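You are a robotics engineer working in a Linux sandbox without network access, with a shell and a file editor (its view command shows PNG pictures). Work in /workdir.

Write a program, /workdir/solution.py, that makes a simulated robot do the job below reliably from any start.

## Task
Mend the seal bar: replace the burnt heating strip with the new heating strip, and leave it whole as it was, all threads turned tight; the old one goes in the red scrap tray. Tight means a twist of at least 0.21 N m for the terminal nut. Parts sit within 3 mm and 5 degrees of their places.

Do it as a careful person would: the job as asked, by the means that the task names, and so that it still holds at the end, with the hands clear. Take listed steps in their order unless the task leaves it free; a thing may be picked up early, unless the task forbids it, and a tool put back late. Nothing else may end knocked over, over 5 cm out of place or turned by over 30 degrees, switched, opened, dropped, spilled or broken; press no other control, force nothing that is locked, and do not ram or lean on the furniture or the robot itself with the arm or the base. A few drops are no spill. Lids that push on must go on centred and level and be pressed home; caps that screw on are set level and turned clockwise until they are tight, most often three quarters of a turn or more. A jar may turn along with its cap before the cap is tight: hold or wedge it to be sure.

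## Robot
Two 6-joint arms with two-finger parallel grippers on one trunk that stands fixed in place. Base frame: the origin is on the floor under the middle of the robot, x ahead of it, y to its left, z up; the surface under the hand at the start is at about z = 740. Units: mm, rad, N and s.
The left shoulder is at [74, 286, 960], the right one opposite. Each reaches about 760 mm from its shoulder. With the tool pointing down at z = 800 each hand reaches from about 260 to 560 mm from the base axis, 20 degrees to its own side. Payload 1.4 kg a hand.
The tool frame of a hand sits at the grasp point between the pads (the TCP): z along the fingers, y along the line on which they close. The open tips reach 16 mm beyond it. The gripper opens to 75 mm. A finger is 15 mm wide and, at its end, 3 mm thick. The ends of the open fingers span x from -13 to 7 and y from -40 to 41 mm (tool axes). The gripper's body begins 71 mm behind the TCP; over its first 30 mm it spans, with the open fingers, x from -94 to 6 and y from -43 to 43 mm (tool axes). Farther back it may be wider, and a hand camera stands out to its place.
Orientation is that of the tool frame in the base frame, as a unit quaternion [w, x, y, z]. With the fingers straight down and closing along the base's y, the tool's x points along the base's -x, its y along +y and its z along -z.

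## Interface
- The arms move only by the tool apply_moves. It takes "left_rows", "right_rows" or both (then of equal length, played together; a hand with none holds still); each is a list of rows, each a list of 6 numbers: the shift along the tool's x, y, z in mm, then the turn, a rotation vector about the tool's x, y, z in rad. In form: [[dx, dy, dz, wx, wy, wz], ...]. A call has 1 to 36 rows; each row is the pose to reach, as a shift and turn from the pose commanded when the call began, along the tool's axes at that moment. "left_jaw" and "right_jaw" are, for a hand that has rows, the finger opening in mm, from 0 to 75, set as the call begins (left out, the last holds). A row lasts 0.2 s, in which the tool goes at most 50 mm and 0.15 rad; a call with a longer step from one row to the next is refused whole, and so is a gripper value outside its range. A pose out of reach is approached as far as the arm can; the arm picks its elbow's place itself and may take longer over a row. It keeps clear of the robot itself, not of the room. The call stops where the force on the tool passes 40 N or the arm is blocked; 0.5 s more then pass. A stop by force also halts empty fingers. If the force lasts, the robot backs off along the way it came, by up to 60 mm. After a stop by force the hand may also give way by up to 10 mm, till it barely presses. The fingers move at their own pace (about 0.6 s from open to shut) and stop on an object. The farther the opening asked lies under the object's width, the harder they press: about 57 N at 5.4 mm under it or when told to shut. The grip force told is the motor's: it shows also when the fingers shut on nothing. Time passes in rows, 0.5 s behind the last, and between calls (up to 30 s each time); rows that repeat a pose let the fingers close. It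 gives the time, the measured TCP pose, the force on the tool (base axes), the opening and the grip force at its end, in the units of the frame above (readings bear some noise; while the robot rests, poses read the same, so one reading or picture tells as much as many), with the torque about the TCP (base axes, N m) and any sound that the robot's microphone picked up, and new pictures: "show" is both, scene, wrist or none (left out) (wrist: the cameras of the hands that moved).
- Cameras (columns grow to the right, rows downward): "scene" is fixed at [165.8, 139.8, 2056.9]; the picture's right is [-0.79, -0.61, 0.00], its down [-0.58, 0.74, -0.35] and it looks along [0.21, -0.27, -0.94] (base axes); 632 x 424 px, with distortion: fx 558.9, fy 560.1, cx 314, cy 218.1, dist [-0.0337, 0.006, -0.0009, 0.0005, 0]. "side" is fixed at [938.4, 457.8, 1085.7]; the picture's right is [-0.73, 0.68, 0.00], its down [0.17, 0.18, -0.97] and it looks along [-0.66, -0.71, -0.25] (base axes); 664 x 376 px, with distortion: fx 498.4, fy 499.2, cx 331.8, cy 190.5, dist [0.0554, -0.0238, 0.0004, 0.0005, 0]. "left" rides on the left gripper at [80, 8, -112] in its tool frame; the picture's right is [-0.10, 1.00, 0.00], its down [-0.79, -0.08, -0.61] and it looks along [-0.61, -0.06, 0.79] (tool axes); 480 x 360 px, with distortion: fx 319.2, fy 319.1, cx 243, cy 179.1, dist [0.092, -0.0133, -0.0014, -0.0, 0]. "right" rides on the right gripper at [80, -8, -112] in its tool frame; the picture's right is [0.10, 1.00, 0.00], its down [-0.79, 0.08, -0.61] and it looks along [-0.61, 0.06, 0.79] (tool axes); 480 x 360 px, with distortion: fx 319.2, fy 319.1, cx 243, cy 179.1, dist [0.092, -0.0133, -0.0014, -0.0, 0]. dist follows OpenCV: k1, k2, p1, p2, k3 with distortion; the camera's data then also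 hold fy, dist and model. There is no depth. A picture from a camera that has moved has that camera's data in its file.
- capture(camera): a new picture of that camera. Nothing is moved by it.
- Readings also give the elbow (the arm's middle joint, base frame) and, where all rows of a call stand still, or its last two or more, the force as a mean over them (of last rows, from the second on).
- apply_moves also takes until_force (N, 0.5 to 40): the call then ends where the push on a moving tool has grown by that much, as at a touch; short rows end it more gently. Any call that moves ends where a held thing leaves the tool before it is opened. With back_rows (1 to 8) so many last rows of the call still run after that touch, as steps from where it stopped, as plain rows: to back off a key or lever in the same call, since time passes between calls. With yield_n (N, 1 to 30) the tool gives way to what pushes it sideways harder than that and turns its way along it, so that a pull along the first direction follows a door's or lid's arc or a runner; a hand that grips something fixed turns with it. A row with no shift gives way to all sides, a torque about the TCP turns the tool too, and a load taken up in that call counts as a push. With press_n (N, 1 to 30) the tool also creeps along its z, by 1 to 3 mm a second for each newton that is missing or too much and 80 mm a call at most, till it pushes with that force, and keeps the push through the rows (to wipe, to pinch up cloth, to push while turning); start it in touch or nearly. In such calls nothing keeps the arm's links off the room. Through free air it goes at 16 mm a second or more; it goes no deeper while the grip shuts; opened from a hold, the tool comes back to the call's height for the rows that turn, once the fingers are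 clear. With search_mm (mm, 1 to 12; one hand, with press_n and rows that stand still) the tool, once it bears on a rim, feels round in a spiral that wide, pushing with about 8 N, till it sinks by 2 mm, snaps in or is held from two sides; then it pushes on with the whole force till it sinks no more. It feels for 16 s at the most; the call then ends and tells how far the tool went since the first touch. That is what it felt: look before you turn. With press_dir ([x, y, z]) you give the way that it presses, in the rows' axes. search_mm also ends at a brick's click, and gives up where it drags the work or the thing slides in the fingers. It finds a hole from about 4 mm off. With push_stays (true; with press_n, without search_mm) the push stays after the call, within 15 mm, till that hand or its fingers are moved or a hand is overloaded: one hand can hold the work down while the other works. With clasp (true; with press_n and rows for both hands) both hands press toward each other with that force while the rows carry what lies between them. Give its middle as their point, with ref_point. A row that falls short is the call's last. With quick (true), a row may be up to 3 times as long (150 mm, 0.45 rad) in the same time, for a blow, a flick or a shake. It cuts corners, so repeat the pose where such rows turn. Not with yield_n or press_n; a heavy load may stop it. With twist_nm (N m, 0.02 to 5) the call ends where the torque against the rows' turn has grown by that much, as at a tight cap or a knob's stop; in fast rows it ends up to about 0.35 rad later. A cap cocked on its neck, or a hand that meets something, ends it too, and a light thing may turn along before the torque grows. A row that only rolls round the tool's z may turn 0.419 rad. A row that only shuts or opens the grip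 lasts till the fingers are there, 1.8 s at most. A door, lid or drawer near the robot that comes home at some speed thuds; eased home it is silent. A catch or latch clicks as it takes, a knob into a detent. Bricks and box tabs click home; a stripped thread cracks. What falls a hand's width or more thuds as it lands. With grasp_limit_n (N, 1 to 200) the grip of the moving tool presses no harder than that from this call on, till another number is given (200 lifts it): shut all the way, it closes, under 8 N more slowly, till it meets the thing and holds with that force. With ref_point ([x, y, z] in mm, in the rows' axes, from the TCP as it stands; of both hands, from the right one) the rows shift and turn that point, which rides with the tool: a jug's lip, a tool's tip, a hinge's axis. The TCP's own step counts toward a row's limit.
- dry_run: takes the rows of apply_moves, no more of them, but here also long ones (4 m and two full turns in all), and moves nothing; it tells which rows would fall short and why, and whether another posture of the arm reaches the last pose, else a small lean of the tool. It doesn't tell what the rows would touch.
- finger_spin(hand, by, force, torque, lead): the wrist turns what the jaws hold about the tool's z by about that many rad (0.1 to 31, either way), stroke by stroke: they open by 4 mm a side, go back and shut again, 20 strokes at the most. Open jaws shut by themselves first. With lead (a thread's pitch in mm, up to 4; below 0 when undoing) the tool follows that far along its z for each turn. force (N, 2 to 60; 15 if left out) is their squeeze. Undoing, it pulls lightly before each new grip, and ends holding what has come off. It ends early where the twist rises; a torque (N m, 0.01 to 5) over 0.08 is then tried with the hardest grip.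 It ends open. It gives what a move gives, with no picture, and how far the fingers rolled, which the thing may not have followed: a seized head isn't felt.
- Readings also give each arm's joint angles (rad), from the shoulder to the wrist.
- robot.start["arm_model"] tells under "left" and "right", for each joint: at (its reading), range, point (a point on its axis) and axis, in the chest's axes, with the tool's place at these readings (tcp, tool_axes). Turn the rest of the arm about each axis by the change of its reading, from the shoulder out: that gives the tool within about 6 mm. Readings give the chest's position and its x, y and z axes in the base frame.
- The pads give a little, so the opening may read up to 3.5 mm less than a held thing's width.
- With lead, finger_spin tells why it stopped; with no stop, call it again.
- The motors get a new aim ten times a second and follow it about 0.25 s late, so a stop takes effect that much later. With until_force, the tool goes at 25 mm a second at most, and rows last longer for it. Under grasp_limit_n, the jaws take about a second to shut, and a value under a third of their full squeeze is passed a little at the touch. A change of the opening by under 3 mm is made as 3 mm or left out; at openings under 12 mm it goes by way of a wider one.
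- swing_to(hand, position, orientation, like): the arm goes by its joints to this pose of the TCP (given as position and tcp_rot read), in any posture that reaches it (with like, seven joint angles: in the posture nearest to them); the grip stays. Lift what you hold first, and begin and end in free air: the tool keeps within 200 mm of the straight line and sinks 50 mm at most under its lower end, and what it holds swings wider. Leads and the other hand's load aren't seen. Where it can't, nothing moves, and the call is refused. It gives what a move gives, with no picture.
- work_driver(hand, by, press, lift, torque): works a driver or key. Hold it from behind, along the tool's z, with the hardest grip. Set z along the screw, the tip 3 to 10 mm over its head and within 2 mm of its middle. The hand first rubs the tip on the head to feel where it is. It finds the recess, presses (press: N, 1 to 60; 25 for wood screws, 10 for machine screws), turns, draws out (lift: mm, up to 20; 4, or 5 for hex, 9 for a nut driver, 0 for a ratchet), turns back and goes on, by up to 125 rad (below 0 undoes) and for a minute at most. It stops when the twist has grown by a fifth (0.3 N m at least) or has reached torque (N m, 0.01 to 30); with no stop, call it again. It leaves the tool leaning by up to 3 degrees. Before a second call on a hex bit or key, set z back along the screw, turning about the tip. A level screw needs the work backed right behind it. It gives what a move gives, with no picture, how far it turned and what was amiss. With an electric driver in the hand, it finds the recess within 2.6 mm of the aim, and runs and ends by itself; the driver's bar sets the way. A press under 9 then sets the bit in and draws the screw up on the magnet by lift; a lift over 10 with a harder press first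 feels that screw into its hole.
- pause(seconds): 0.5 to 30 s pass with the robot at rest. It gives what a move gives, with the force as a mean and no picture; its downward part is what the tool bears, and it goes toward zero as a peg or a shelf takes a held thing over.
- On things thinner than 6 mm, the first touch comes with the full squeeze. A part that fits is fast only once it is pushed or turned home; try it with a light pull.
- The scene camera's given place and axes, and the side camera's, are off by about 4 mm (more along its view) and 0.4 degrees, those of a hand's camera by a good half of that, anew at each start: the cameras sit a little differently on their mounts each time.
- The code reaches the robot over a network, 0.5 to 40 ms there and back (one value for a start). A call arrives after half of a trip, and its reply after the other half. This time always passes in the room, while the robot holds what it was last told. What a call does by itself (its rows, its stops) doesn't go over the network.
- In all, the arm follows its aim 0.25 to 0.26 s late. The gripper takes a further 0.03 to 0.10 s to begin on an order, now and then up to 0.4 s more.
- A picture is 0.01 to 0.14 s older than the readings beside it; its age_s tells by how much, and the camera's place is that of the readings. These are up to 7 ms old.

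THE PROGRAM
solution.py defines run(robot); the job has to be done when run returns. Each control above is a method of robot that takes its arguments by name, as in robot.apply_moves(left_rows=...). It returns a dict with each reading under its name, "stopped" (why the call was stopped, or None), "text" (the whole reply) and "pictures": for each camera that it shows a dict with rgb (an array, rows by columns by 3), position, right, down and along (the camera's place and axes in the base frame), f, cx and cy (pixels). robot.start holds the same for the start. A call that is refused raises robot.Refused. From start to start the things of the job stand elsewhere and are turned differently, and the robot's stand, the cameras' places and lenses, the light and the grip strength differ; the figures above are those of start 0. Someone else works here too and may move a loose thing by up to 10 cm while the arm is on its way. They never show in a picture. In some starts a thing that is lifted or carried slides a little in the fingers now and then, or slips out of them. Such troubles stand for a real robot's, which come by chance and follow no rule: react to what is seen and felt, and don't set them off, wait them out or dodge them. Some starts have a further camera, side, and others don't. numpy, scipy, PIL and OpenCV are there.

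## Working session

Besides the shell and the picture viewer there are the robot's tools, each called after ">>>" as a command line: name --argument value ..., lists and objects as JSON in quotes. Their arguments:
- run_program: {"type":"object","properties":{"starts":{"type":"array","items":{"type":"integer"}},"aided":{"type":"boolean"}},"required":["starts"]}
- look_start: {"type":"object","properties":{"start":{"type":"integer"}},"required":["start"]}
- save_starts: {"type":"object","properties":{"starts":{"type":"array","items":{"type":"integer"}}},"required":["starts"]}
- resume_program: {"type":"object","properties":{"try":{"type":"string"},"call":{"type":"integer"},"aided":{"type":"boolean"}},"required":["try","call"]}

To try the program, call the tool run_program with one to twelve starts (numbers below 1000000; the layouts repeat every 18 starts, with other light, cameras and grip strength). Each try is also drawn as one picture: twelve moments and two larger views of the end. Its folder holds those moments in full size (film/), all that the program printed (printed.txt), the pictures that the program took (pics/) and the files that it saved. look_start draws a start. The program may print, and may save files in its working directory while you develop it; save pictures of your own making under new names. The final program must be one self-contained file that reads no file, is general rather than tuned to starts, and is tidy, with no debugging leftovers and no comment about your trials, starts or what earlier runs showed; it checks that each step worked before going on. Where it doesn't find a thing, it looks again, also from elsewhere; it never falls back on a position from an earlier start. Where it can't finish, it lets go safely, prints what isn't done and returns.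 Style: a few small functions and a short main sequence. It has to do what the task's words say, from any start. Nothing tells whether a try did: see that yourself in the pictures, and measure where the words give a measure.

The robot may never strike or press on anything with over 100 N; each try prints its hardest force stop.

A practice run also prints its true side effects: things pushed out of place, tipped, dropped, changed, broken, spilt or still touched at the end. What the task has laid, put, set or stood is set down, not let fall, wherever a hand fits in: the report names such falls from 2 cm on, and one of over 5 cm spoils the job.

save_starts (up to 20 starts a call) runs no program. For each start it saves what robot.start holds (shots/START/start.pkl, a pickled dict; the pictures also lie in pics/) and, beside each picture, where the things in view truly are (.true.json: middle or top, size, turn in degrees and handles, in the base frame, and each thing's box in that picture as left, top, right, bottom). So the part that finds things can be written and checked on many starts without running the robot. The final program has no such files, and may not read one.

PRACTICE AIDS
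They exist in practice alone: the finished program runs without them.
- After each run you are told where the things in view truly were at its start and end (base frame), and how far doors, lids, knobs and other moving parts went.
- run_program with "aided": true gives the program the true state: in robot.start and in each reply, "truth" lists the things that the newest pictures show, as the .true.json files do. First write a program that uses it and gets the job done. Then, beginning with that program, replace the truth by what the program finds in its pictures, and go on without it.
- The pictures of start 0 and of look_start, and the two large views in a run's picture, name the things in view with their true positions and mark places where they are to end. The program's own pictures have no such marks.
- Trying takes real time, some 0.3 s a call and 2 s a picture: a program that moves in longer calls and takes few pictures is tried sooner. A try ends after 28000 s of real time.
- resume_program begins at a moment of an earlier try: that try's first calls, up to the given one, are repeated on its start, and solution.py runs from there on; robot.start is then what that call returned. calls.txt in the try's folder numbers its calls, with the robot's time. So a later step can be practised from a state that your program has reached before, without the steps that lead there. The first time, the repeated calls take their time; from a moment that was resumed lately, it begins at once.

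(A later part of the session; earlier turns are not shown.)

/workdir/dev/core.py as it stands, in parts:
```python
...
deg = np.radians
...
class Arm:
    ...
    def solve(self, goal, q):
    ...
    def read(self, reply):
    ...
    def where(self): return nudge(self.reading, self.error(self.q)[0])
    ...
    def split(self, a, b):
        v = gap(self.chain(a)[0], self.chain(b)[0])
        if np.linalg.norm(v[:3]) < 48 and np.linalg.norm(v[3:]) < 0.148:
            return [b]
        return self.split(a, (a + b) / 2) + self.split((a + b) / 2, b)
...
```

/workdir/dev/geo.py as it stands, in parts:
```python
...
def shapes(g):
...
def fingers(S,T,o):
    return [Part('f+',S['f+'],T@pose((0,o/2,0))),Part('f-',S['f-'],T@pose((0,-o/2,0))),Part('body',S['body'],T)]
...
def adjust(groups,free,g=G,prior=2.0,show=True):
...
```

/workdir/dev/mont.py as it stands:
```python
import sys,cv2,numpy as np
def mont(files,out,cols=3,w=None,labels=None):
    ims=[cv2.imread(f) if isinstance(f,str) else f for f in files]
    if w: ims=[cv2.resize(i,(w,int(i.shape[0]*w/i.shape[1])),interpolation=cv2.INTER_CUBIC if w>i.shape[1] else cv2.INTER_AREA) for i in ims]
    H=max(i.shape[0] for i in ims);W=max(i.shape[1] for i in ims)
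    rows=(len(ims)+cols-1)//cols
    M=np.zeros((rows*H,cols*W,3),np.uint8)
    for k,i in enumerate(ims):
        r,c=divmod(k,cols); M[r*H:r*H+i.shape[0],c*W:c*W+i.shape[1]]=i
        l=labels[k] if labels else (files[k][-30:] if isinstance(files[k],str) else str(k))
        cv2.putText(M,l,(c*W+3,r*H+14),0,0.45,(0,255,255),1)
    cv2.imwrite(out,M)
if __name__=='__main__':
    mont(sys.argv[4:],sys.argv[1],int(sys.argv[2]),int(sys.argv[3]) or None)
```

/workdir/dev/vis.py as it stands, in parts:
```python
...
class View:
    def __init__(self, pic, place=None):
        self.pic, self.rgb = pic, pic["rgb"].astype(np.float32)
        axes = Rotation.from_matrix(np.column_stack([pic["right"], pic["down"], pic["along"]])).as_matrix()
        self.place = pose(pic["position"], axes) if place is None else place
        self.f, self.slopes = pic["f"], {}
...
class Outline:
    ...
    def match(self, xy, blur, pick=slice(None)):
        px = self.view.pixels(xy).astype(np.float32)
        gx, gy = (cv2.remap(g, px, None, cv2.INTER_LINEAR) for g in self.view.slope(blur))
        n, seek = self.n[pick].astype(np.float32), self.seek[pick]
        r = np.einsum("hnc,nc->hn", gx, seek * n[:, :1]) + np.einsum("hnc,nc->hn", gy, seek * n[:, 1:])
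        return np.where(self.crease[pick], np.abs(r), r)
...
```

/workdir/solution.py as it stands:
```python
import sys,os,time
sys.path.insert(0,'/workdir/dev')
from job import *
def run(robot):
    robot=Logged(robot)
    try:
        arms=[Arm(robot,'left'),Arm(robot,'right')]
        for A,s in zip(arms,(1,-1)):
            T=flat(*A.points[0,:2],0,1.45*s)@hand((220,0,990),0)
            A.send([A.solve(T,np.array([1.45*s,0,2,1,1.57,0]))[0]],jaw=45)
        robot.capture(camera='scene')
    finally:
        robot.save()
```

View /workdir/view/m1.png

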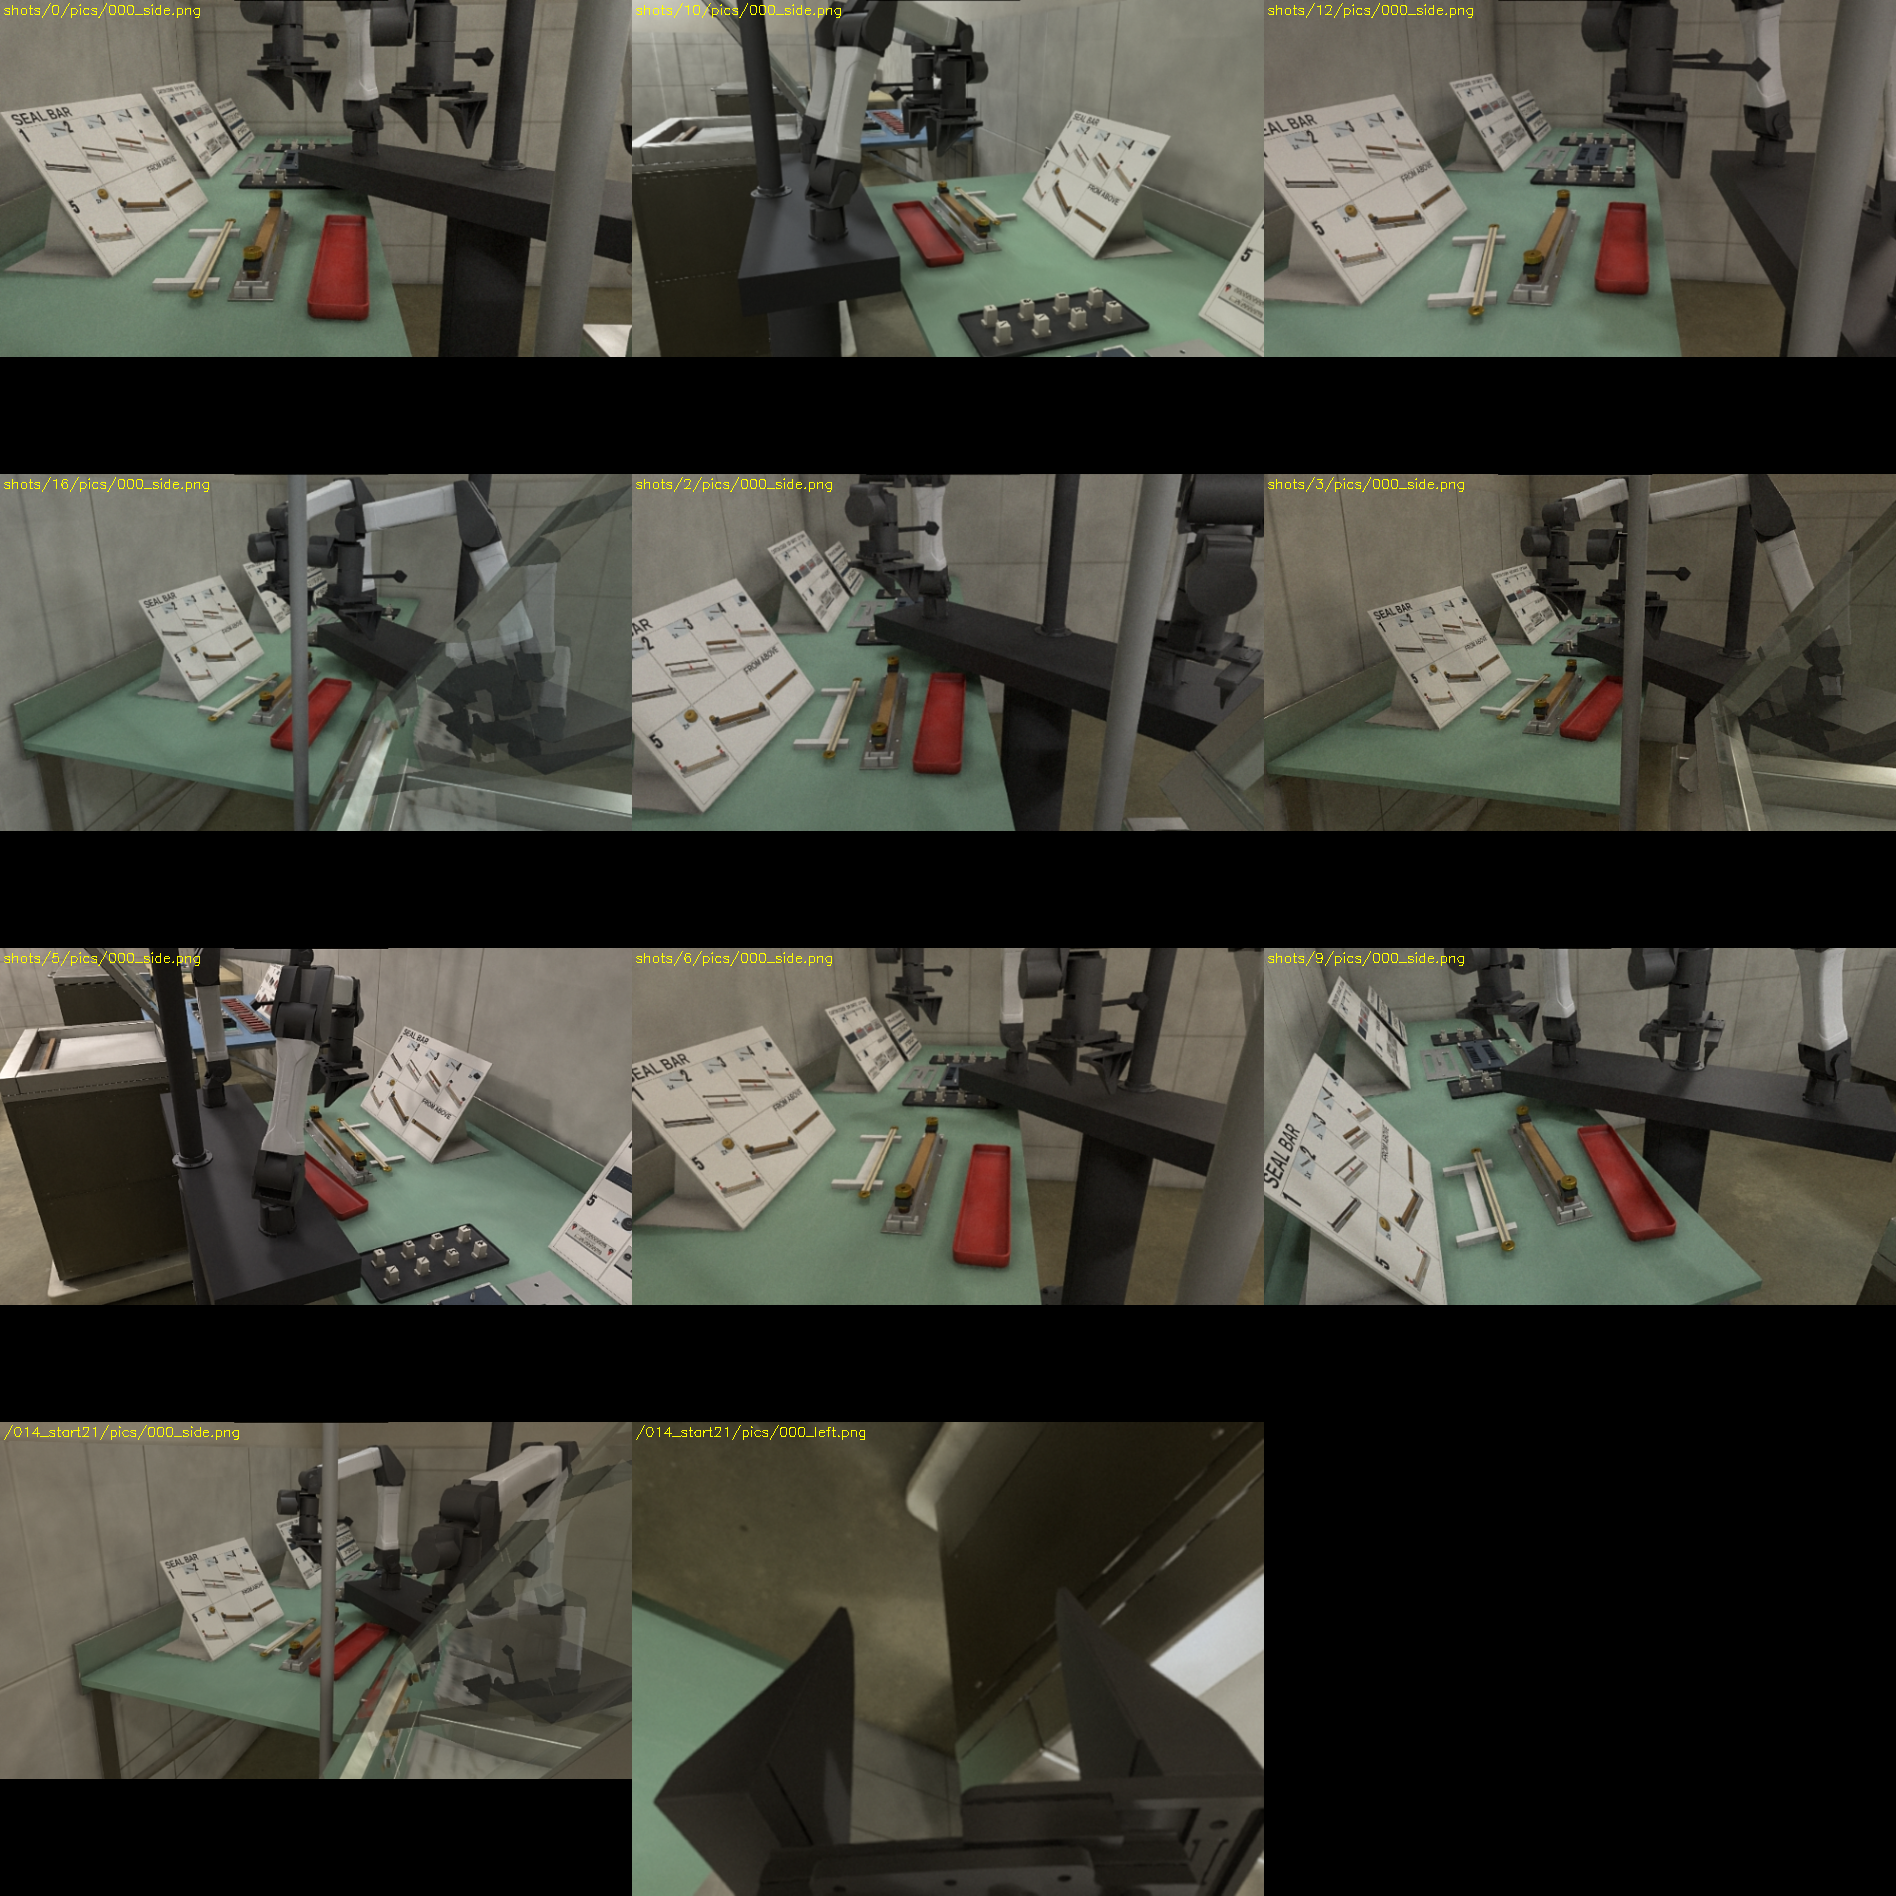

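```bash
mkdir -p /workdir/dev/old && cd /workdir && cp solution.py dev/old/exp_014.py && cat > dev/p1.py <<'E'
"""Replaces the burnt heating strip of a seal bar.

Every part is known as a small solid model. The scene camera finds the parts roughly. The hand cameras then lay the
models' outlines on their pictures, which tells where a part is, how it sits in the fingers and how far the arm's own
readings are off. Poses are 4 x 4 matrices; lengths are in mm and angles in rad.
"""
import cv2
import numpy as np
from scipy.ndimage import distance_transform_edt
from scipy.spatial import ConvexHull
from scipy.spatial.transform import Rotation

TABLE = 740.0       # height of the bench
BEAM = 165.0        # the hands stay in front of this x, clear of the robot's own shoulders
STUD = 158.0        # the two studs stand this far from the middle of the bar
STUD_TOP = 65.0     # heights over the bench
CARRY = 90.0
CELL = 2.0          # grain of the bench as seen from above, and its extent
CORNER, CELLS = np.array([60.0, -640.0]), (380, 570)
LEANS = np.radians([0, 12, 22, 30, 38, 45])
NUT_TURNS = 6.0     # turns between a tight nut and a free one, at 1 mm a turn
TIGHT = 0.42        # twist (N m) to be read at a tight nut; it includes the friction of the wrist


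class Mishap(Exception):
    """A step did not work out."""


# ---------------------------------------------------------------- poses

def pose(p=(0, 0, 0), turn=(0, 0, 0)):
    T = np.eye(4)
    T[:3, :3] = turn if np.shape(turn) == (3, 3) else Rotation.from_rotvec(turn).as_matrix()
    T[:3, 3] = p
    return T


def flat(x=0.0, y=0.0, z=0.0, yaw=0.0):
    c, s = np.cos(yaw), np.sin(yaw)
    return np.array([[c, -s, 0, x], [s, c, 0, y], [0, 0, 1, z], [0, 0, 0, 1.0]])


def pinch(p, heading=0.0, lean=0.0):
    """The tool pose with the fingertips at p, pointing down and leaning so that they point towards the heading."""
    return flat(*p, heading) @ pose(turn=(0, np.pi - lean, 0)) @ flat(1.2 - 6.1 * lean, 0, -14.7)


def inv(T):
    return pose(-T[:3, :3].T @ T[:3, 3], T[:3, :3].T)


def gap(A, B):
    """The shift and turn that lead from pose B to pose A."""
    return np.r_[A[:3, 3] - B[:3, 3], Rotation.from_matrix(A[:3, :3] @ B[:3, :3].T).as_rotvec()]


def nudge(T, v):
    return pose(T[:3, 3] + v[:3], Rotation.from_rotvec(v[3:]).as_matrix() @ T[:3, :3])


def up(T, height):
    return flat(z=height) @ T


def carry(T, points):
    return np.asarray(points, float) @ T[:3, :3].T + T[:3, 3]


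def unit(v):
    return v / (np.linalg.norm(v, axis=-1, keepdims=True) + 1e-12)


def leeway(*sigma):
    """The covariance of a pose, from three deviations in mm and three in degrees."""
    return np.diag(np.square(np.multiply(sigma, [1, 1, 1, *[np.pi / 180] * 3]))) + 1e-12 * np.eye(6)


def loose(mm, degrees):
    return leeway(mm, mm, 0.1, 0, 0, degrees)


# ---------------------------------------------------------------- models

GREEN, STEEL, BRASS, BLACK = (105, 135, 115), (150, 150, 150), (140, 105, 25), (35, 36, 38)
TAN, MICA, BURNT, BROWN, RED = (145, 105, 62), (170, 155, 120), (70, 50, 42), (62, 36, 28), (130, 35, 35)


def tone(colour):
    return np.log(np.add(colour, 20.0))


class Solid:
    """A convex body of one colour, with points along its edges (place, step to the next one, normals of both faces)."""

    def __init__(self, corners, colour, spacing=3.0):
        hull = ConvexHull(corners)
        self.corners, self.tone = hull.points[hull.vertices], tone(colour)
        self.planes = np.unique(hull.equations.round(6), axis=0)
        rows = []
        for (i, k), j in np.ndenumerate(hull.neighbors):
            n1, n2 = hull.equations[[i, j], :3]
            if spacing and i < j and n1 @ n2 < 0.9999:
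                a, b = hull.points[np.delete(hull.simplices[i], k)]
                count = int(np.linalg.norm(b - a) / spacing) + 1
                rows += [[a + (b - a) * (s + 0.5) / count, (b - a) / count, n1, n2] for s in range(count)]
        self.edges = np.reshape(rows, (-1, 4, 3))


def box(x, y, z, colour, spacing=3.0):
    return Solid([(a, b, c) for a in x for b in y for c in z], colour, spacing)


def disc(x, radius, z, colour):
    turns = np.linspace(0, 2 * np.pi, 32 if radius > 6 else 16, endpoint=False)
    return Solid([(x + radius * np.cos(a), radius * np.sin(a), c) for a in turns for c in z], colour, 2.0)


def finger(side):
    """Only the tip has edges to be looked for; the rest just hides things."""
    cuts = [(14.7, -7, 0, 2.7), (-8, -26.4, 0.3, 6.7), (-45, -64, 0.3, 21), (-70, -94, -2, 30)]
    rings = [[(x, side * y, z) for x in (4.6, back) for y in (inner, outer)] for z, back, inner, outer in cuts]
    return [Solid(rings[k] + rings[k + 1], BLACK, 0 if k else 1.5) for k in range(3)]


ENDS = (1, -1)
FINGERS = {side: finger(side) for side in ENDS}
PALM = [box((-94, 6), (-70, 70), (-100, -60), BLACK, 0)]
JIG = [box((-189.7, 189.7), (-33.5, 33.5), (0, 4), STEEL, 5)] + [
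    box(np.multiply(a, x), np.multiply(b, y), (4, 18.7), STEEL)
    for a in ENDS for b in ENDS for x, y in (((161.5, 179), (19.5, 25.1)), ((179, 184.2), (2.5, 25.1)))]
BAR = [box((-175, 175), (-15.8, 15.8), (4, 26), STEEL, 4), box((-148, 148), (-6, 6), (26, 36), BROWN, 4)] + [
    disc(a * STUD, *rest) for a in ENDS
    for rest in ((10, (26, 35), BROWN), (10, (35, 36), BRASS), (2.95, (36, STUD_TOP - 0.5), STEEL))]
EYELETS = [disc(a * STUD, 11, (0.5, 3.6), BRASS) for a in ENDS]
NEW_STRIP, OLD_STRIP = ([box((-148.5, 148.5), (-7, 7), (0, 4), colour, 4)] + EYELETS for colour in (MICA, BURNT))
COVER = [box((-144, 144), (-11, 11), (0, 16), TAN, 4)]
CLAMP = [box((-13, 13), (-13, 13), (0, 14), BLACK, 2), box((13, 26), (-13, 13), (3.5, 14), BLACK, 2)]
NUT = [disc(0, 14.04, (5, 16), BRASS), disc(0, 7, (0, 5), BRASS), disc(0, 3.4, (15.95, 16.02), (45, 35, 15))]
REST = [box((-102, 102), (-15, 15), (0, 2), STEEL, 5)] + [box((a * 102, a * 118), (-50, 50), (0, 14), STEEL) for a in ENDS]
TRAY = [box((-189, 189), (-42, 42), (0, 25), RED, 6)]


class Part:
    """A thing and its place. `turns` are the yaws at which it looks the same, `grips` the points and headings at which
    the fingertips may hold it and `seat` its place on the bar."""

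    def __init__(self, name, solids, place=None, turns=2, width=0.0, grips=(), seat=None):
        self.name, self.solids, self.place, self.width, self.grips, self.seat = name, solids, place, width, grips, seat
        self.turns = [flat(yaw=2 * np.pi * k / turns) for k in range(turns)]

    def moved(self, motion):
        return Part(self.name, self.solids, motion @ self.place)


# ---------------------------------------------------------------- seeing

class View:
    """A picture and the place of its camera."""

    def __init__(self, pic, place=None):
        self.pic, self.rgb, self.f, self.slopes = pic, pic["rgb"].astype(np.float32), pic["f"], {}
        axes = Rotation.from_matrix(np.column_stack([pic["right"], pic["down"], pic["along"]])).as_matrix()
        self.place = pose(pic["position"], axes) if place is None else place

    def pixels(self, xy):
        k1, k2, p1, p2, k3 = self.pic.get("dist", np.zeros(5))
        x, y = xy[..., 0], xy[..., 1]
        r2 = np.minimum(x * x + y * y, 1.5)
        k = 1 + r2 * (k1 + r2 * (k2 + r2 * k3))
        u = x * k + 2 * p1 * x * y + p2 * (r2 + 2 * x * x)
        v = y * k + 2 * p2 * x * y + p1 * (r2 + 2 * y * y)
        return np.stack([self.f * u + self.pic["cx"], self.pic.get("fy", self.f) * v + self.pic["cy"]], -1)

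    def shows(self, xy):
        px = self.pixels(xy)
        return ((px > 3) & (px < np.array(self.rgb.shape[1::-1]) - 4)).all(-1)

    def sample(self, image, xy):
        return cv2.remap(image, self.pixels(xy).astype(np.float32), None, cv2.INTER_LINEAR)

    def slope(self, blur):
        """The colour gradients along columns and rows, relative to the brightness round about."""
        if blur not in self.slopes:
            smooth = cv2.GaussianBlur(self.rgb, (0, 0), blur)
            level = cv2.GaussianBlur(self.rgb, (0, 0), 3 + 1.5 * blur) + 0.18 * self.rgb.mean()
            gain = 2.5 * np.hypot(blur, 1.0) / 8
            self.slopes[blur] = [cv2.Sobel(smooth, cv2.CV_32F, *d) * gain / level for d in ((1, 0), (0, 1))]
        return self.slopes[blur]

    def from_above(self, z):
        """The picture laid out on the level z, in tones that are scaled to the green of the bench."""
        points = np.dstack([*(np.indices(CELLS) * CELL + CORNER[:, None, None]), np.full(CELLS, z)])
        c = carry(inv(self.place), points)
        rgb = self.sample(cv2.GaussianBlur(self.rgb, (0, 0), 0.6), c[..., :2] / np.maximum(c[..., 2:], 1))
        greenness = np.minimum(rgb[..., 1] - rgb[..., 0], 2 * rgb[..., 1] - rgb[..., 0] - rgb[..., 2])
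        bench = np.median(rgb[greenness >= np.percentile(greenness, 85)], axis=0)
        return tone(rgb * np.divide(GREEN, bench + 1e-3)) - tone(GREEN)


def cast(camera, parts, xy):
    """The depth, tone and normal of what the rays through xy meet first."""
    rays = np.c_[xy, np.ones(len(xy))]
    depth, tones, normal = np.full(len(xy), 1e5), np.tile(tone(GREEN), (len(xy), 1)), np.zeros((len(xy), 3))
    for part in parts:
        T = inv(camera) @ part.place
        for solid in part.solids:
            c, hit = carry(T, solid.corners), np.arange(len(xy))
            if c[:, 2].min() > 1:
                span = c[:, :2] / c[:, 2:]
                hit = np.flatnonzero(((xy >= span.min(0)) & (xy <= span.max(0))).all(1))
            n = solid.planes[:, :3] @ T[:3, :3].T
            rate = rays[hit] @ n.T + 1e-12
            t = (n @ T[:3, 3] - solid.planes[:, 3]) / rate
            entries = np.where(rate < 0, t, -np.inf)
            enter = entries.max(1)
            good = (enter < np.where(rate > 0, t, np.inf).min(1)) & (enter > 0) & (enter < depth[hit])
            hit = hit[good]
            depth[hit], tones[hit], normal[hit] = enter[good], solid.tone, n[entries.argmax(1)[good]]
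    return depth, tones, normal


class Outline:
    """The points on the edges of the movers that a view should show, with the change of colour expected at each."""

    def __init__(self, view, movers, others):
        rows = []
        for part in movers:
            T = inv(view.place) @ part.place
            rows.append(np.concatenate([solid.edges for solid in part.solids]) @ T[:3, :3].T)
            rows[-1][:, 0] += T[:3, 3]
        P, along, n1, n2 = np.concatenate(rows).transpose(1, 0, 2)
        front1, front2 = (P * n1).sum(1) < 0, (P * n2).sum(1) < 0
        keep = np.where((n1 * n2).sum(1) < 0.85, front1 | front2, front1 != front2) & (P[:, 2] > 30)
        keep[keep] = view.shows(P[keep, :2] / P[keep, 2:])
        P, along = P[keep], along[keep]
        xy = P[:, :2] / P[:, 2:]
        step = (along[:, :2] - xy * along[:, 2:]) / P[:, 2:] * view.f
        across = unit(step[:, ::-1] * [1, -1])
        rays = np.concatenate([xy + across * s / view.f for s in (0, -1.5, 1.5)])
        depth, tones, normal = (np.split(a, 3) for a in cast(view.place, movers + others, rays))
        change = tones[2] - tones[1]
        crease = np.abs(change).max(1) < 0.01
        keep = (depth[0] > P[:, 2] - 0.3) & (~crease | ((normal[1] * normal[2]).sum(1) < 0.7))
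        seek = unit(np.where(crease[:, None], 1.0, change - 0.8 * change.mean(1, keepdims=True)))
        contrast = np.where(crease, 0.35, 0.6 * (seek * change).sum(1))
        weight = np.minimum(np.linalg.norm(step, axis=1) / 5, 1) * np.where(crease, 0.4, np.minimum(contrast / 0.25, 1))
        self.view, self.P, self.xy, self.across, self.crease = view, P[keep], xy[keep], across[keep], crease[keep]
        self.seek, self.weight = (seek / np.maximum(contrast, 0.05)[:, None])[keep], weight[keep]

    def match(self, xy, blur, pick=slice(None)):
        """How much of the expected change the picture has at xy (guesses by points by 2)."""
        slopes = (self.view.sample(image, xy) for image in self.view.slope(blur))
        r = sum(np.einsum("hnc,nc->hn", s, (self.seek * self.across[:, [k]])[pick].astype(np.float32)) for k, s in enumerate(slopes))
        return np.where(self.crease[pick], np.abs(r), r)

    def motion(self, frame):
        """How the points move in the picture with shifts along and turns about the axes of the frame."""
        F = inv(self.view.place) @ frame
        axes, lever = F[:3, :3].T, self.P - F[:3, 3]
        d = np.stack([np.broadcast_to(a, lever.shape) for a in axes] + [np.cross(a, lever) for a in axes])
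        return (d[..., :2] - self.xy * d[..., 2:]) / self.P[:, 2:]

    def measure(self, reach):
        """For each point, the pixels to the nearest fitting edge of the picture and how clear that edge is."""
        s = np.arange(-reach, reach + 0.1, 0.5)
        r = self.match(self.xy + s[:, None, None] * self.across / self.view.f, 0.7)
        peak = (r[1:-1] >= r[:-2]) & (r[1:-1] > r[2:])
        worth = np.where(peak, np.tanh(r[1:-1]), 0) * np.exp(-1.1 * (s[1:-1, None] / reach) ** 2)
        k, i = worth.argmax(0) + 1, np.arange(len(self.xy))
        a, b, c = r[k - 1, i], r[k, i], r[k + 1, i]
        offset = s[k] + 0.25 * np.clip((a - c) / np.minimum(a - 2 * b + c, -1e-6), -1, 1)
        return offset, np.where(worth.max(0) > 0, np.clip(1.5 * np.tanh(b) - 0.3, 0, 1), 0)

    def guess(self, frame, root, tries):
        """The best of many random motions, refined on ever sharper pictures."""
        rng = np.random.default_rng(0)
        pick = rng.permutation(len(self.P))[:250]
        J, weight = np.tensordot(root.T, self.motion(frame)[:, pick], 1), self.weight[pick]
        pull = (J * self.across[pick]).sum(2) * self.view.f
        guesses = np.r_[np.zeros((1, 6)), rng.normal(size=(tries, 6)) * 1.2]
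        for blur, scatter in ((3, 5), (3, 3), (3, 2), (1.5, 1.5), (1.5, 1), (1.5, 0.7), (0.7, 0.5), (0.7, 0.5)):
            r = np.tanh(np.maximum(self.match(self.xy[pick] + np.tensordot(guesses, J, 1), blur, pick), -0.2))
            score = r @ weight / weight.sum() - (0.003 + 0.6 / self.weight.sum()) * (guesses ** 2).sum(1)
            best = guesses[np.argsort(-score)[:30]]
            spread = np.linalg.cholesky(np.linalg.inv(pull @ pull.T / len(pick) * 4 / scatter ** 2 + np.eye(6) * 5 / scatter))
            guesses = np.r_[best, np.repeat(best, 15, 0) + rng.normal(size=(450, 6)) @ spread.T]
        return root @ best[0]


def fit(view, movers, others, frame, doubt, tries=600):
    """Lays the outline of the movers on the picture, within the doubt about their pose along the axes of the frame.
    Gives the motion that does it, the share of the outline that was found and what that tells about the pose."""
    x, prior = np.zeros(6), np.linalg.inv(doubt)
    for reach in [0, 0] * (tries > 0) + [4, 3, 2.5, 2.5]:
        motion, here = frame @ pose(x[:3], x[3:]) @ inv(frame), frame @ pose(x[:3])
        outline = Outline(view, [part.moved(motion) for part in movers], others)
        if outline.weight.sum() < 6:
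            return np.eye(4), 0.0, np.zeros((6, 6))
        if not reach:
            x += outline.guess(here, np.linalg.cholesky(doubt) * (0.4 if x.any() else 1), tries)
            continue
        offset, clear = outline.measure(reach)
        J, step = (outline.motion(here) * outline.across).sum(2).T * view.f, np.zeros(6)
        for _ in range(6):
            w = outline.weight * clear / (1 + ((offset - J @ step) / (reach / 4)) ** 2)
            info = J.T @ (J * w[:, None])
            step = np.linalg.solve(info + prior, J.T @ (w * offset) - prior @ x)
        x += step
    share = outline.weight @ (clear * (np.abs(offset - J @ step) < 1.2)) / (outline.weight.sum() + 2)
    return frame @ pose(x[:3], x[3:]) @ inv(frame), share, info


def likely_places(view, movers, allowed, count=4):
    """The places of the first mover at which a drawing of all of them is most like the picture; `allowed` marks the
    cells that come into question."""
    anchor = movers[0].place
    size = int(np.abs(np.concatenate([carry(flat(*-anchor[:3, 3]) @ p.place, s.corners) for p in movers for s in p.solids])).max() / CELL) + 8
    grid = (np.indices((2 * size + 1,) * 2) - size) * CELL
    camera = pose(anchor[:3, 3] + [0, 0, 5000], (np.pi, 0, 0))
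    depth, tones, _ = cast(camera, movers, grid.reshape(2, -1).T * [1, -1] / 5000)
    covered = (depth < 1e4).reshape(grid.shape[1:])
    by_hue = np.float32(np.eye(3) - 0.2)
    drawing = np.float32(tones - tone(GREEN)).reshape(*covered.shape, 3) @ by_hue
    drawing = cv2.GaussianBlur(np.dstack([drawing, np.float32(distance_transform_edt(~covered) < 4)]), (0, 0), 1)
    seen = np.float32(view.from_above(camera[2, 3] - np.median(depth[depth < 1e4]))) @ by_hue
    seen = np.dstack([seen, (seen ** 2).sum(2)])
    best, yaws = np.zeros(CELLS), np.zeros(CELLS)
    for yaw in np.linspace(0, 2 * np.pi, int(3 * size), endpoint=False)[:max(int(3 * size) // len(movers[0].turns), 1)]:
        turned = cv2.warpAffine(drawing, cv2.getRotationMatrix2D((size, size), np.degrees(yaw), 1), covered.shape)
        sums = [cv2.filter2D(seen[..., k], -1, turned[..., k]) for k in range(4)]
        score = 2 * sum(sums[:3]) / (sums[3] + (turned[..., :3] ** 2).sum()) * allowed
        yaws[score > best], best = yaw, np.maximum(best, score)
    for _ in range(count):
        cell = np.unravel_index(best.argmax(), CELLS)
        if best[cell] > 0.4:
            yield best[cell], flat(*CORNER + np.multiply(cell, CELL), 0, yaws[cell]) @ flat(*-anchor[:2, 3]) @ anchor
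        cv2.circle(best, (int(cell[1]), int(cell[0])), 10, 0, -1)


def search(view, movers, others, allowed):
    """The motion that brings the movers to where the picture shows them, or None."""
    found = []
    for likeness, place in likely_places(view, movers, allowed):
        rough = place @ inv(movers[0].place)
        fine, share, _ = fit(view, [part.moved(rough) for part in movers], others, place, leeway(3, 3, 0, 0, 0, 2), 200)
        found.append((likeness + share, fine @ rough))
    worth, motion = max(found, key=lambda f: f[0], default=(0, None))
    return motion if worth > 1.0 else None
E
cat > dev/t16.py <<'E'
import sys,time,pickle,glob;sys.path.insert(0,'/workdir/dev')
from p1 import *
import p1
from mont import mont
np.set_printoptions(suppress=True,precision=1,linewidth=200)
def overlay(view, movers, others=(), k=2, gain=0.7):
    o = Outline(view, list(movers), list(others))
    im = cv2.resize((255 * (view.rgb[..., ::-1] / 255) ** gain).astype(np.uint8), None, fx=k, fy=k, interpolation=cv2.INTER_CUBIC)
    if len(o.P):
        off, found = o.measure(2.5)
        for p, d, f in zip(view.pixels(o.xy), off, found):
            cv2.circle(im, tuple(np.round(((p + .5) * k - .5) * 8).astype(int)), 8, (255, 0, 0) if f > .4 and abs(d) < 1 else (0, 0, 255), -1, cv2.LINE_AA, 3)
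    return im
if __name__=='__main__':
  for f in sorted(glob.glob('/workdir/runs/014_*/log.pkl')):
    L=pickle.load(open(f,'rb'));v=View(L[-1]['r']['pictures']['scene']);T={t['name']:t for t in L[0]['r']['truth']}
    B=flat(0,0,TABLE)
    groups={'seal bar':[Part('j',JIG,B),Part('b',BAR,B),Part('c',COVER,B@flat(z=27))]+[Part('c',CLAMP,B@flat(a*158,0,40,np.pi*(a>0))) for a in ENDS]+[Part('n',NUT,B@flat(a*158,0,54)) for a in ENDS],
      'red scrap tray':[Part('t',TRAY,B)],'strip rest':[Part('r',REST,B)],'new heating strip':[Part('s',NEW_STRIP,up(B,14))]}
    print(f[-16:-8])
    for n,g in groups.items():
        t0=time.time();out=[]
        for lk,pl in likely_places(v,g,np.ones(CELLS)):
            r=pl@inv(g[0].place);m,sh,_=fit(v,[p.moved(r) for p in g],[],pl,leeway(3,3,0,0,0,2),200);P=m@pl
            out.append('%.2f %.2f %s %.1f'%(lk,sh,(P[:2,3]-T[n]['centre'][:2]).round(),(np.degrees(np.arctan2(P[1,0],P[0,0]))-T[n]['yaw']+90)%180-90))
        print('  ',n[:9],'%.1fs'%(time.time()-t0),' | '.join(out))
E
python dev/t16.py
```

```text
_start18
   seal bar 5.3s 0.73 0.87 [-1.  6.] 0.4 | 0.63 0.87 [-1.  6.] 0.4 | 0.62 0.63 [-17. -10.] 0.4 | 0.62 0.57 [-39. -33.] 0.5
   red scrap 4.6s 0.89 0.77 [-3.  6.] 0.9 | 0.87 0.63 [-19.  -8.] 0.9 | 0.86 0.65 [13. 20.] 0.9 | 0.83 0.61 [-34. -22.] 0.9
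   strip res 2.6s 0.76 0.65 [-9. 14.] -0.1 | 0.75 0.24 [ 150. -236.] -8.9 | 0.75 0.18 [ 249. -191.] -28.4 | 0.74 0.30 [  69. -299.] -10.4
   new heati 3.9s 0.80 0.77 [-1.  6.] -0.1 | 0.61 0.41 [-87.  34.] -2.6 | 0.59 0.10 [136. -32.] 53.5 | 0.57 0.10 [  27. -266.] -21.5
_start19
   seal bar 4.6s 0.77 0.83 [-3. -3.] 0.1 | 0.68 0.62 [-23. -23.] 0.1 | 0.64 0.61 [22. 22.] 0.1 | 0.64 0.56 [-46. -46.] 0.2
   red scrap 4.2s 0.89 0.79 [-2. -3.] -0.4 | 0.86 0.64 [-17. -17.] -0.4 | 0.86 0.68 [14. 13.] -0.4 | 0.83 0.64 [29. 27.] -0.4
   strip res 2.5s 0.81 0.56 [-11.   7.] 0.2 | 0.79 0.24 [ 253. -107.] -1.3 | 0.78 0.19 [ 345. -162.] -21.6 | 0.78 0.14 [267. -89.] -20.7
   new heati 4.0s 0.80 0.77 [-2. -1.] 0.2 | 0.63 0.08 [187.  74.] 70.6 | 0.61 0.19 [140.  30.] -86.9 | 0.60 0.03 [ 343. -164.] -11.3
_start21
   seal bar 4.8s 0.78 0.85 [9. 7.] -0.4 | 0.63 0.83 [10.  9.] -0.5 | 0.62 0.60 [46. 43.] -0.5 | 0.62 0.65 [-8. -9.] -0.4
   red scrap 4.6s 0.85 0.73 [8. 7.] -0.8 | 0.83 0.67 [29. 22.] -0.8 | 0.83 0.66 [-7. -4.] -0.8 | 0.80 0.61 [-24. -17.] -0.8
   strip res 2.8s 0.77 0.65 [-0. 17.] -0.3 | 0.73 0.41 [140. -22.] 1.2 | 0.73 0.33 [274. -85.] 1.2 | 0.71 0.26 [ 252. -105.] 1.4
   new heati 4.1s 0.80 0.79 [8. 8.] -0.3 | 0.66 0.14 [171.  56.] 87.5 | 0.62 0.44 [-45.  74.] 3.5 | 0.60 0.12 [147.  34.] -81.0
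_start23
   seal bar 5.1s 0.63 0.84 [ 9. -6.] 0.4 | 0.56 0.85 [ 9. -6.] 0.3 | 0.56 0.59 [  9. -30.] 0.4 | 0.55 0.53 [  9. -60.] 0.4
   red scrap 4.7s 0.88 0.66 [ 8. -6.] 0.1 | 0.86 0.51 [ 12. -28.] 0.1 | 0.86 0.52 [ 4. 12.] 0.1 | 0.84 0.49 [ 16. -48.] 0.1
   strip res 2.7s 0.79 0.15 [245. -66.] -5.2 | 0.77 0.22 [308. -76.] -7.1 | 0.77 0.22 [ 179. -689.] -1.1 | 0.76 0.18 [357.  34.] -86.5
   new heati 4.0s 0.78 0.72 [ 9. -7.] 0.8 | 0.65 0.09 [112. 174.] -86.9 | 0.62 0.06 [344. 120.] -66.1 | 0.61 0.08 [239.  23.] -10.1
_start24
   seal bar 4.8s 0.81 0.84 [0. 5.] -0.2 | 0.69 0.64 [-17. -13.] -0.2 | 0.66 0.59 [-40. -35.] -0.1 | 0.66 0.82 [2. 7.] -0.2
   red scrap 4.3s 0.89 0.81 [2. 5.] 0.3 | 0.86 0.64 [17. 19.] 0.3 | 0.86 0.64 [-14. -10.] 0.3 | 0.83 0.60 [32. 34.] 0.3
   strip res 2.6s 0.81 0.60 [5. 0.] 0.2 | 0.77 0.43 [187. -26.] -3.2 | 0.77 0.21 [ 149. -252.] -12.4 | 0.76 0.19 [ 124. -203.] -15.0
   new heati 3.9s 0.78 0.73 [1. 6.] -0.0 | 0.61 0.28 [-26. 110.] -3.3 | 0.52 0.11 [-35.  29.] 16.0 | 0.51 0.06 [ -3. -83.] -77.8
_start28
   seal bar 4.8s 0.77 0.70 [-3. -5.] -0.0 | 0.63 0.53 [ -3. -26.] -0.0 | 0.63 0.49 [ -3. -62.] 0.0 | 0.62 0.70 [-3. -4.] -0.0
   red scrap 4.3s 0.90 0.80 [-2. -5.] -0.2 | 0.87 0.68 [ -2. -25.] -0.2 | 0.87 0.67 [-2. 17.] -0.2 | 0.84 0.64 [ -2. -45.] -0.2
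   strip res 2.6s 0.76 0.16 [ 308. -331.] -88.4 | 0.75 0.20 [ 189. -311.] -23.7 | 0.75 0.24 [ 278. -100.] -0.9 | 0.75 0.27 [ 206. -303.] -6.6
   new heati 3.9s 0.69 0.81 [-4. -6.] -0.6 | 0.61 0.15 [ -83. -101.] 0.2 | 0.53 0.15 [ -83. -120.] 0.1 | 0.52 0.14 [-41.   0.] -15.6
_start30
   seal bar 4.6s 0.79 0.88 [-5.  6.] -0.6 | 0.68 0.67 [ -5. -16.] -0.5 | 0.67 0.87 [-5.  8.] -0.6 | 0.66 0.60 [ -5. -48.] -0.5
   red scrap 4.1s 0.89 0.89 [-6.  7.] -0.8 | 0.86 0.70 [-5. 27.] -0.9 | 0.86 0.70 [ -6. -15.] -0.9 | 0.83 0.66 [-5. 47.] -0.8
   strip res 2.5s 0.77 0.64 [-15.   3.] -0.4 | 0.71 0.38 [128. -92.] -14.3 | 0.70 0.43 [132. -17.] -14.3 | 0.70 0.36 [ 128. -114.] -14.0
   new heati 4.4s 0.79 0.75 [-3.  5.] -0.6 | 0.59 0.35 [-98. -77.] -12.7 | 0.57 0.08 [49. 23.] 53.4 | 0.57 0.04 [60. 44.] 62.5
_start33
   seal bar 5.4s 0.71 0.65 [-10. -16.] 0.2 | 0.62 0.57 [-25. -31.] 0.2 | 0.62 0.85 [ 2. -4.] 0.1 | 0.61 0.58 [23. 17.] 0.0
   red scrap 5.0s 0.91 0.84 [ 2. -2.] 0.4 | 0.89 0.66 [-11. -18.] 0.4 | 0.88 0.69 [16. 15.] 0.4 | 0.85 0.62 [-26. -35.] 0.4
   strip res 3.0s 0.82 0.60 [-7.  2.] 0.4 | 0.75 0.18 [ 204. -299.] -50.8 | 0.75 0.21 [  70. -338.] -22.6 | 0.75 0.27 [  81. -312.] -8.4
   new heati 4.4s 0.83 0.72 [ 2. -4.] 0.4 | 0.57 0.40 [-127.   52.] -8.0 | 0.56 0.15 [-48.  18.] 20.5 | 0.55 0.11 [-47.  56.] -28.1
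```

```bash
cd /workdir && cat > dev/t17.py <<'E'
import sys;sys.path.insert(0,'/workdir/dev')
from job import *
from mont import mont
G.update(ez0=.5,ez1=3.6,tx=148.5,by=15.8)
L=pickle.load(open('/workdir/runs/013_start4/log.pkl','rb'))
J,=pickle.load(open('/workdir/runs/013_start4/ck_144.pkl','rb'));A=J.arms[1]
B=J.B;views=[]
for i,l in enumerate(L):
    if l['call']=='apply_moves' and 'right_rows' in l['kw']: A.read(l['r'])
    if l['call']=='capture' and l['n'] in (3,5,101,103,131,133,146,148,150): views.append((View(l['r']['pictures']['right'],A.where()@A.mount),A.opening,l['n']))
free='rx0 rx1 ry rz rmy rmz ax ay az cx cy'.split()
for it in range(4):
    S=shapes(G);groups=[];ims=[]
    for v,o,n in views:
        body=fingers(S,v.place@inv(A.mount),o)
        jig=Part('jig',S['jig'],B);Bb=B@flat(0.1,1.0);bar=Part('bar',S['bar'],Bb);old=Part('burnt',S['burnt'],Bb@flat(0,0,36));new=Part('strip',S['strip'],J.new.place)
        cover=Part('cover',S['cover'],Bb@flat(0,0,27) if n<140 else flat(480,-206,754,deg(-134)));rest=Part('rest',S['rest'],J.rest.place);tray=Part('tray',S['tray'],J.tray.place)
        allp=[jig,bar,old,new,cover,rest,tray]
        m,sh,_=fit(v,[jig,bar,new],allp[2:]+body,v.place@inv(A.mount),leeway(2,2,2,.6,.6,.6),600 if it==0 else 0)
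        v.place=inv(m)@v.place;body=fingers(S,v.place@inv(A.mount),o)
        for p in (rest,tray,cover):
            oth=[x for x in allp if x is not p]+body
            m,s2,_=fit(v,[p],oth,p.place,loose(2,.5),600);p.place=m@p.place
            groups.append((v,[p],oth,p.place,(2,2,.3,.1,.1,1),np.zeros(6)))
            if it==3: print(round(s2,2),end=' ')
        ims.append(overlay(v,allp,body,2,.6))
    adjust(groups,free)
mont([ims[i] for i in (0,1,4,7)],'/workdir/view/m1.png',2,800,labels='abcd')
E
python dev/t17.py 2>&1 | tail
```

```text
mad 0.23 rx0=102.4(0.7) rx1=118.3(0.7) ry=50.1(0.4) rz=13.3(0.4) rmy=14.0(0.4) rmz=3.1(0.6) ax=189.8(0.9) ay=42.1(0.4) az=25.1(0.4) cx=144.1(1.0) cy=10.8(0.0)
mad 0.25 rx0=102.7(0.7) rx1=118.7(0.7) ry=50.4(0.3) rz=12.7(0.4) rmy=13.8(0.2) rmz=2.6(0.5) ax=189.8(0.9) ay=41.5(0.2) az=25.0(0.4) cx=144.0(1.0) cy=10.7(0.0)
mad 0.23 rx0=103.0(0.7) rx1=119.1(0.7) ry=50.9(0.3) rz=12.1(0.4) rmy=13.2(0.4) rmz=2.2(0.5) ax=189.7(0.9) ay=41.4(0.2) az=25.0(0.4) cx=144.0(1.0) cy=10.6(0.0)
0.64 0.54 0.85 0.7 0.51 0.59 0.0 0.0 0.3 0.73 0.0 0.41 0.85 0.63 0.71 0.78 0.57 0.65 0.93 0.54 0.65 0.69 0.0 0.82 0.92 0.0 0.73 mad 0.24 rx0=103.3(0.7) rx1=119.5(0.7) ry=50.7(0.3) rz=11.6(0.3) rmy=12.2(0.2) rmz=2.2(0.4) ax=189.6(0.9) ay=41.5(0.2) az=25.0(0.4) cx=144.1(1.0) cy=10.6(0.0)
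```

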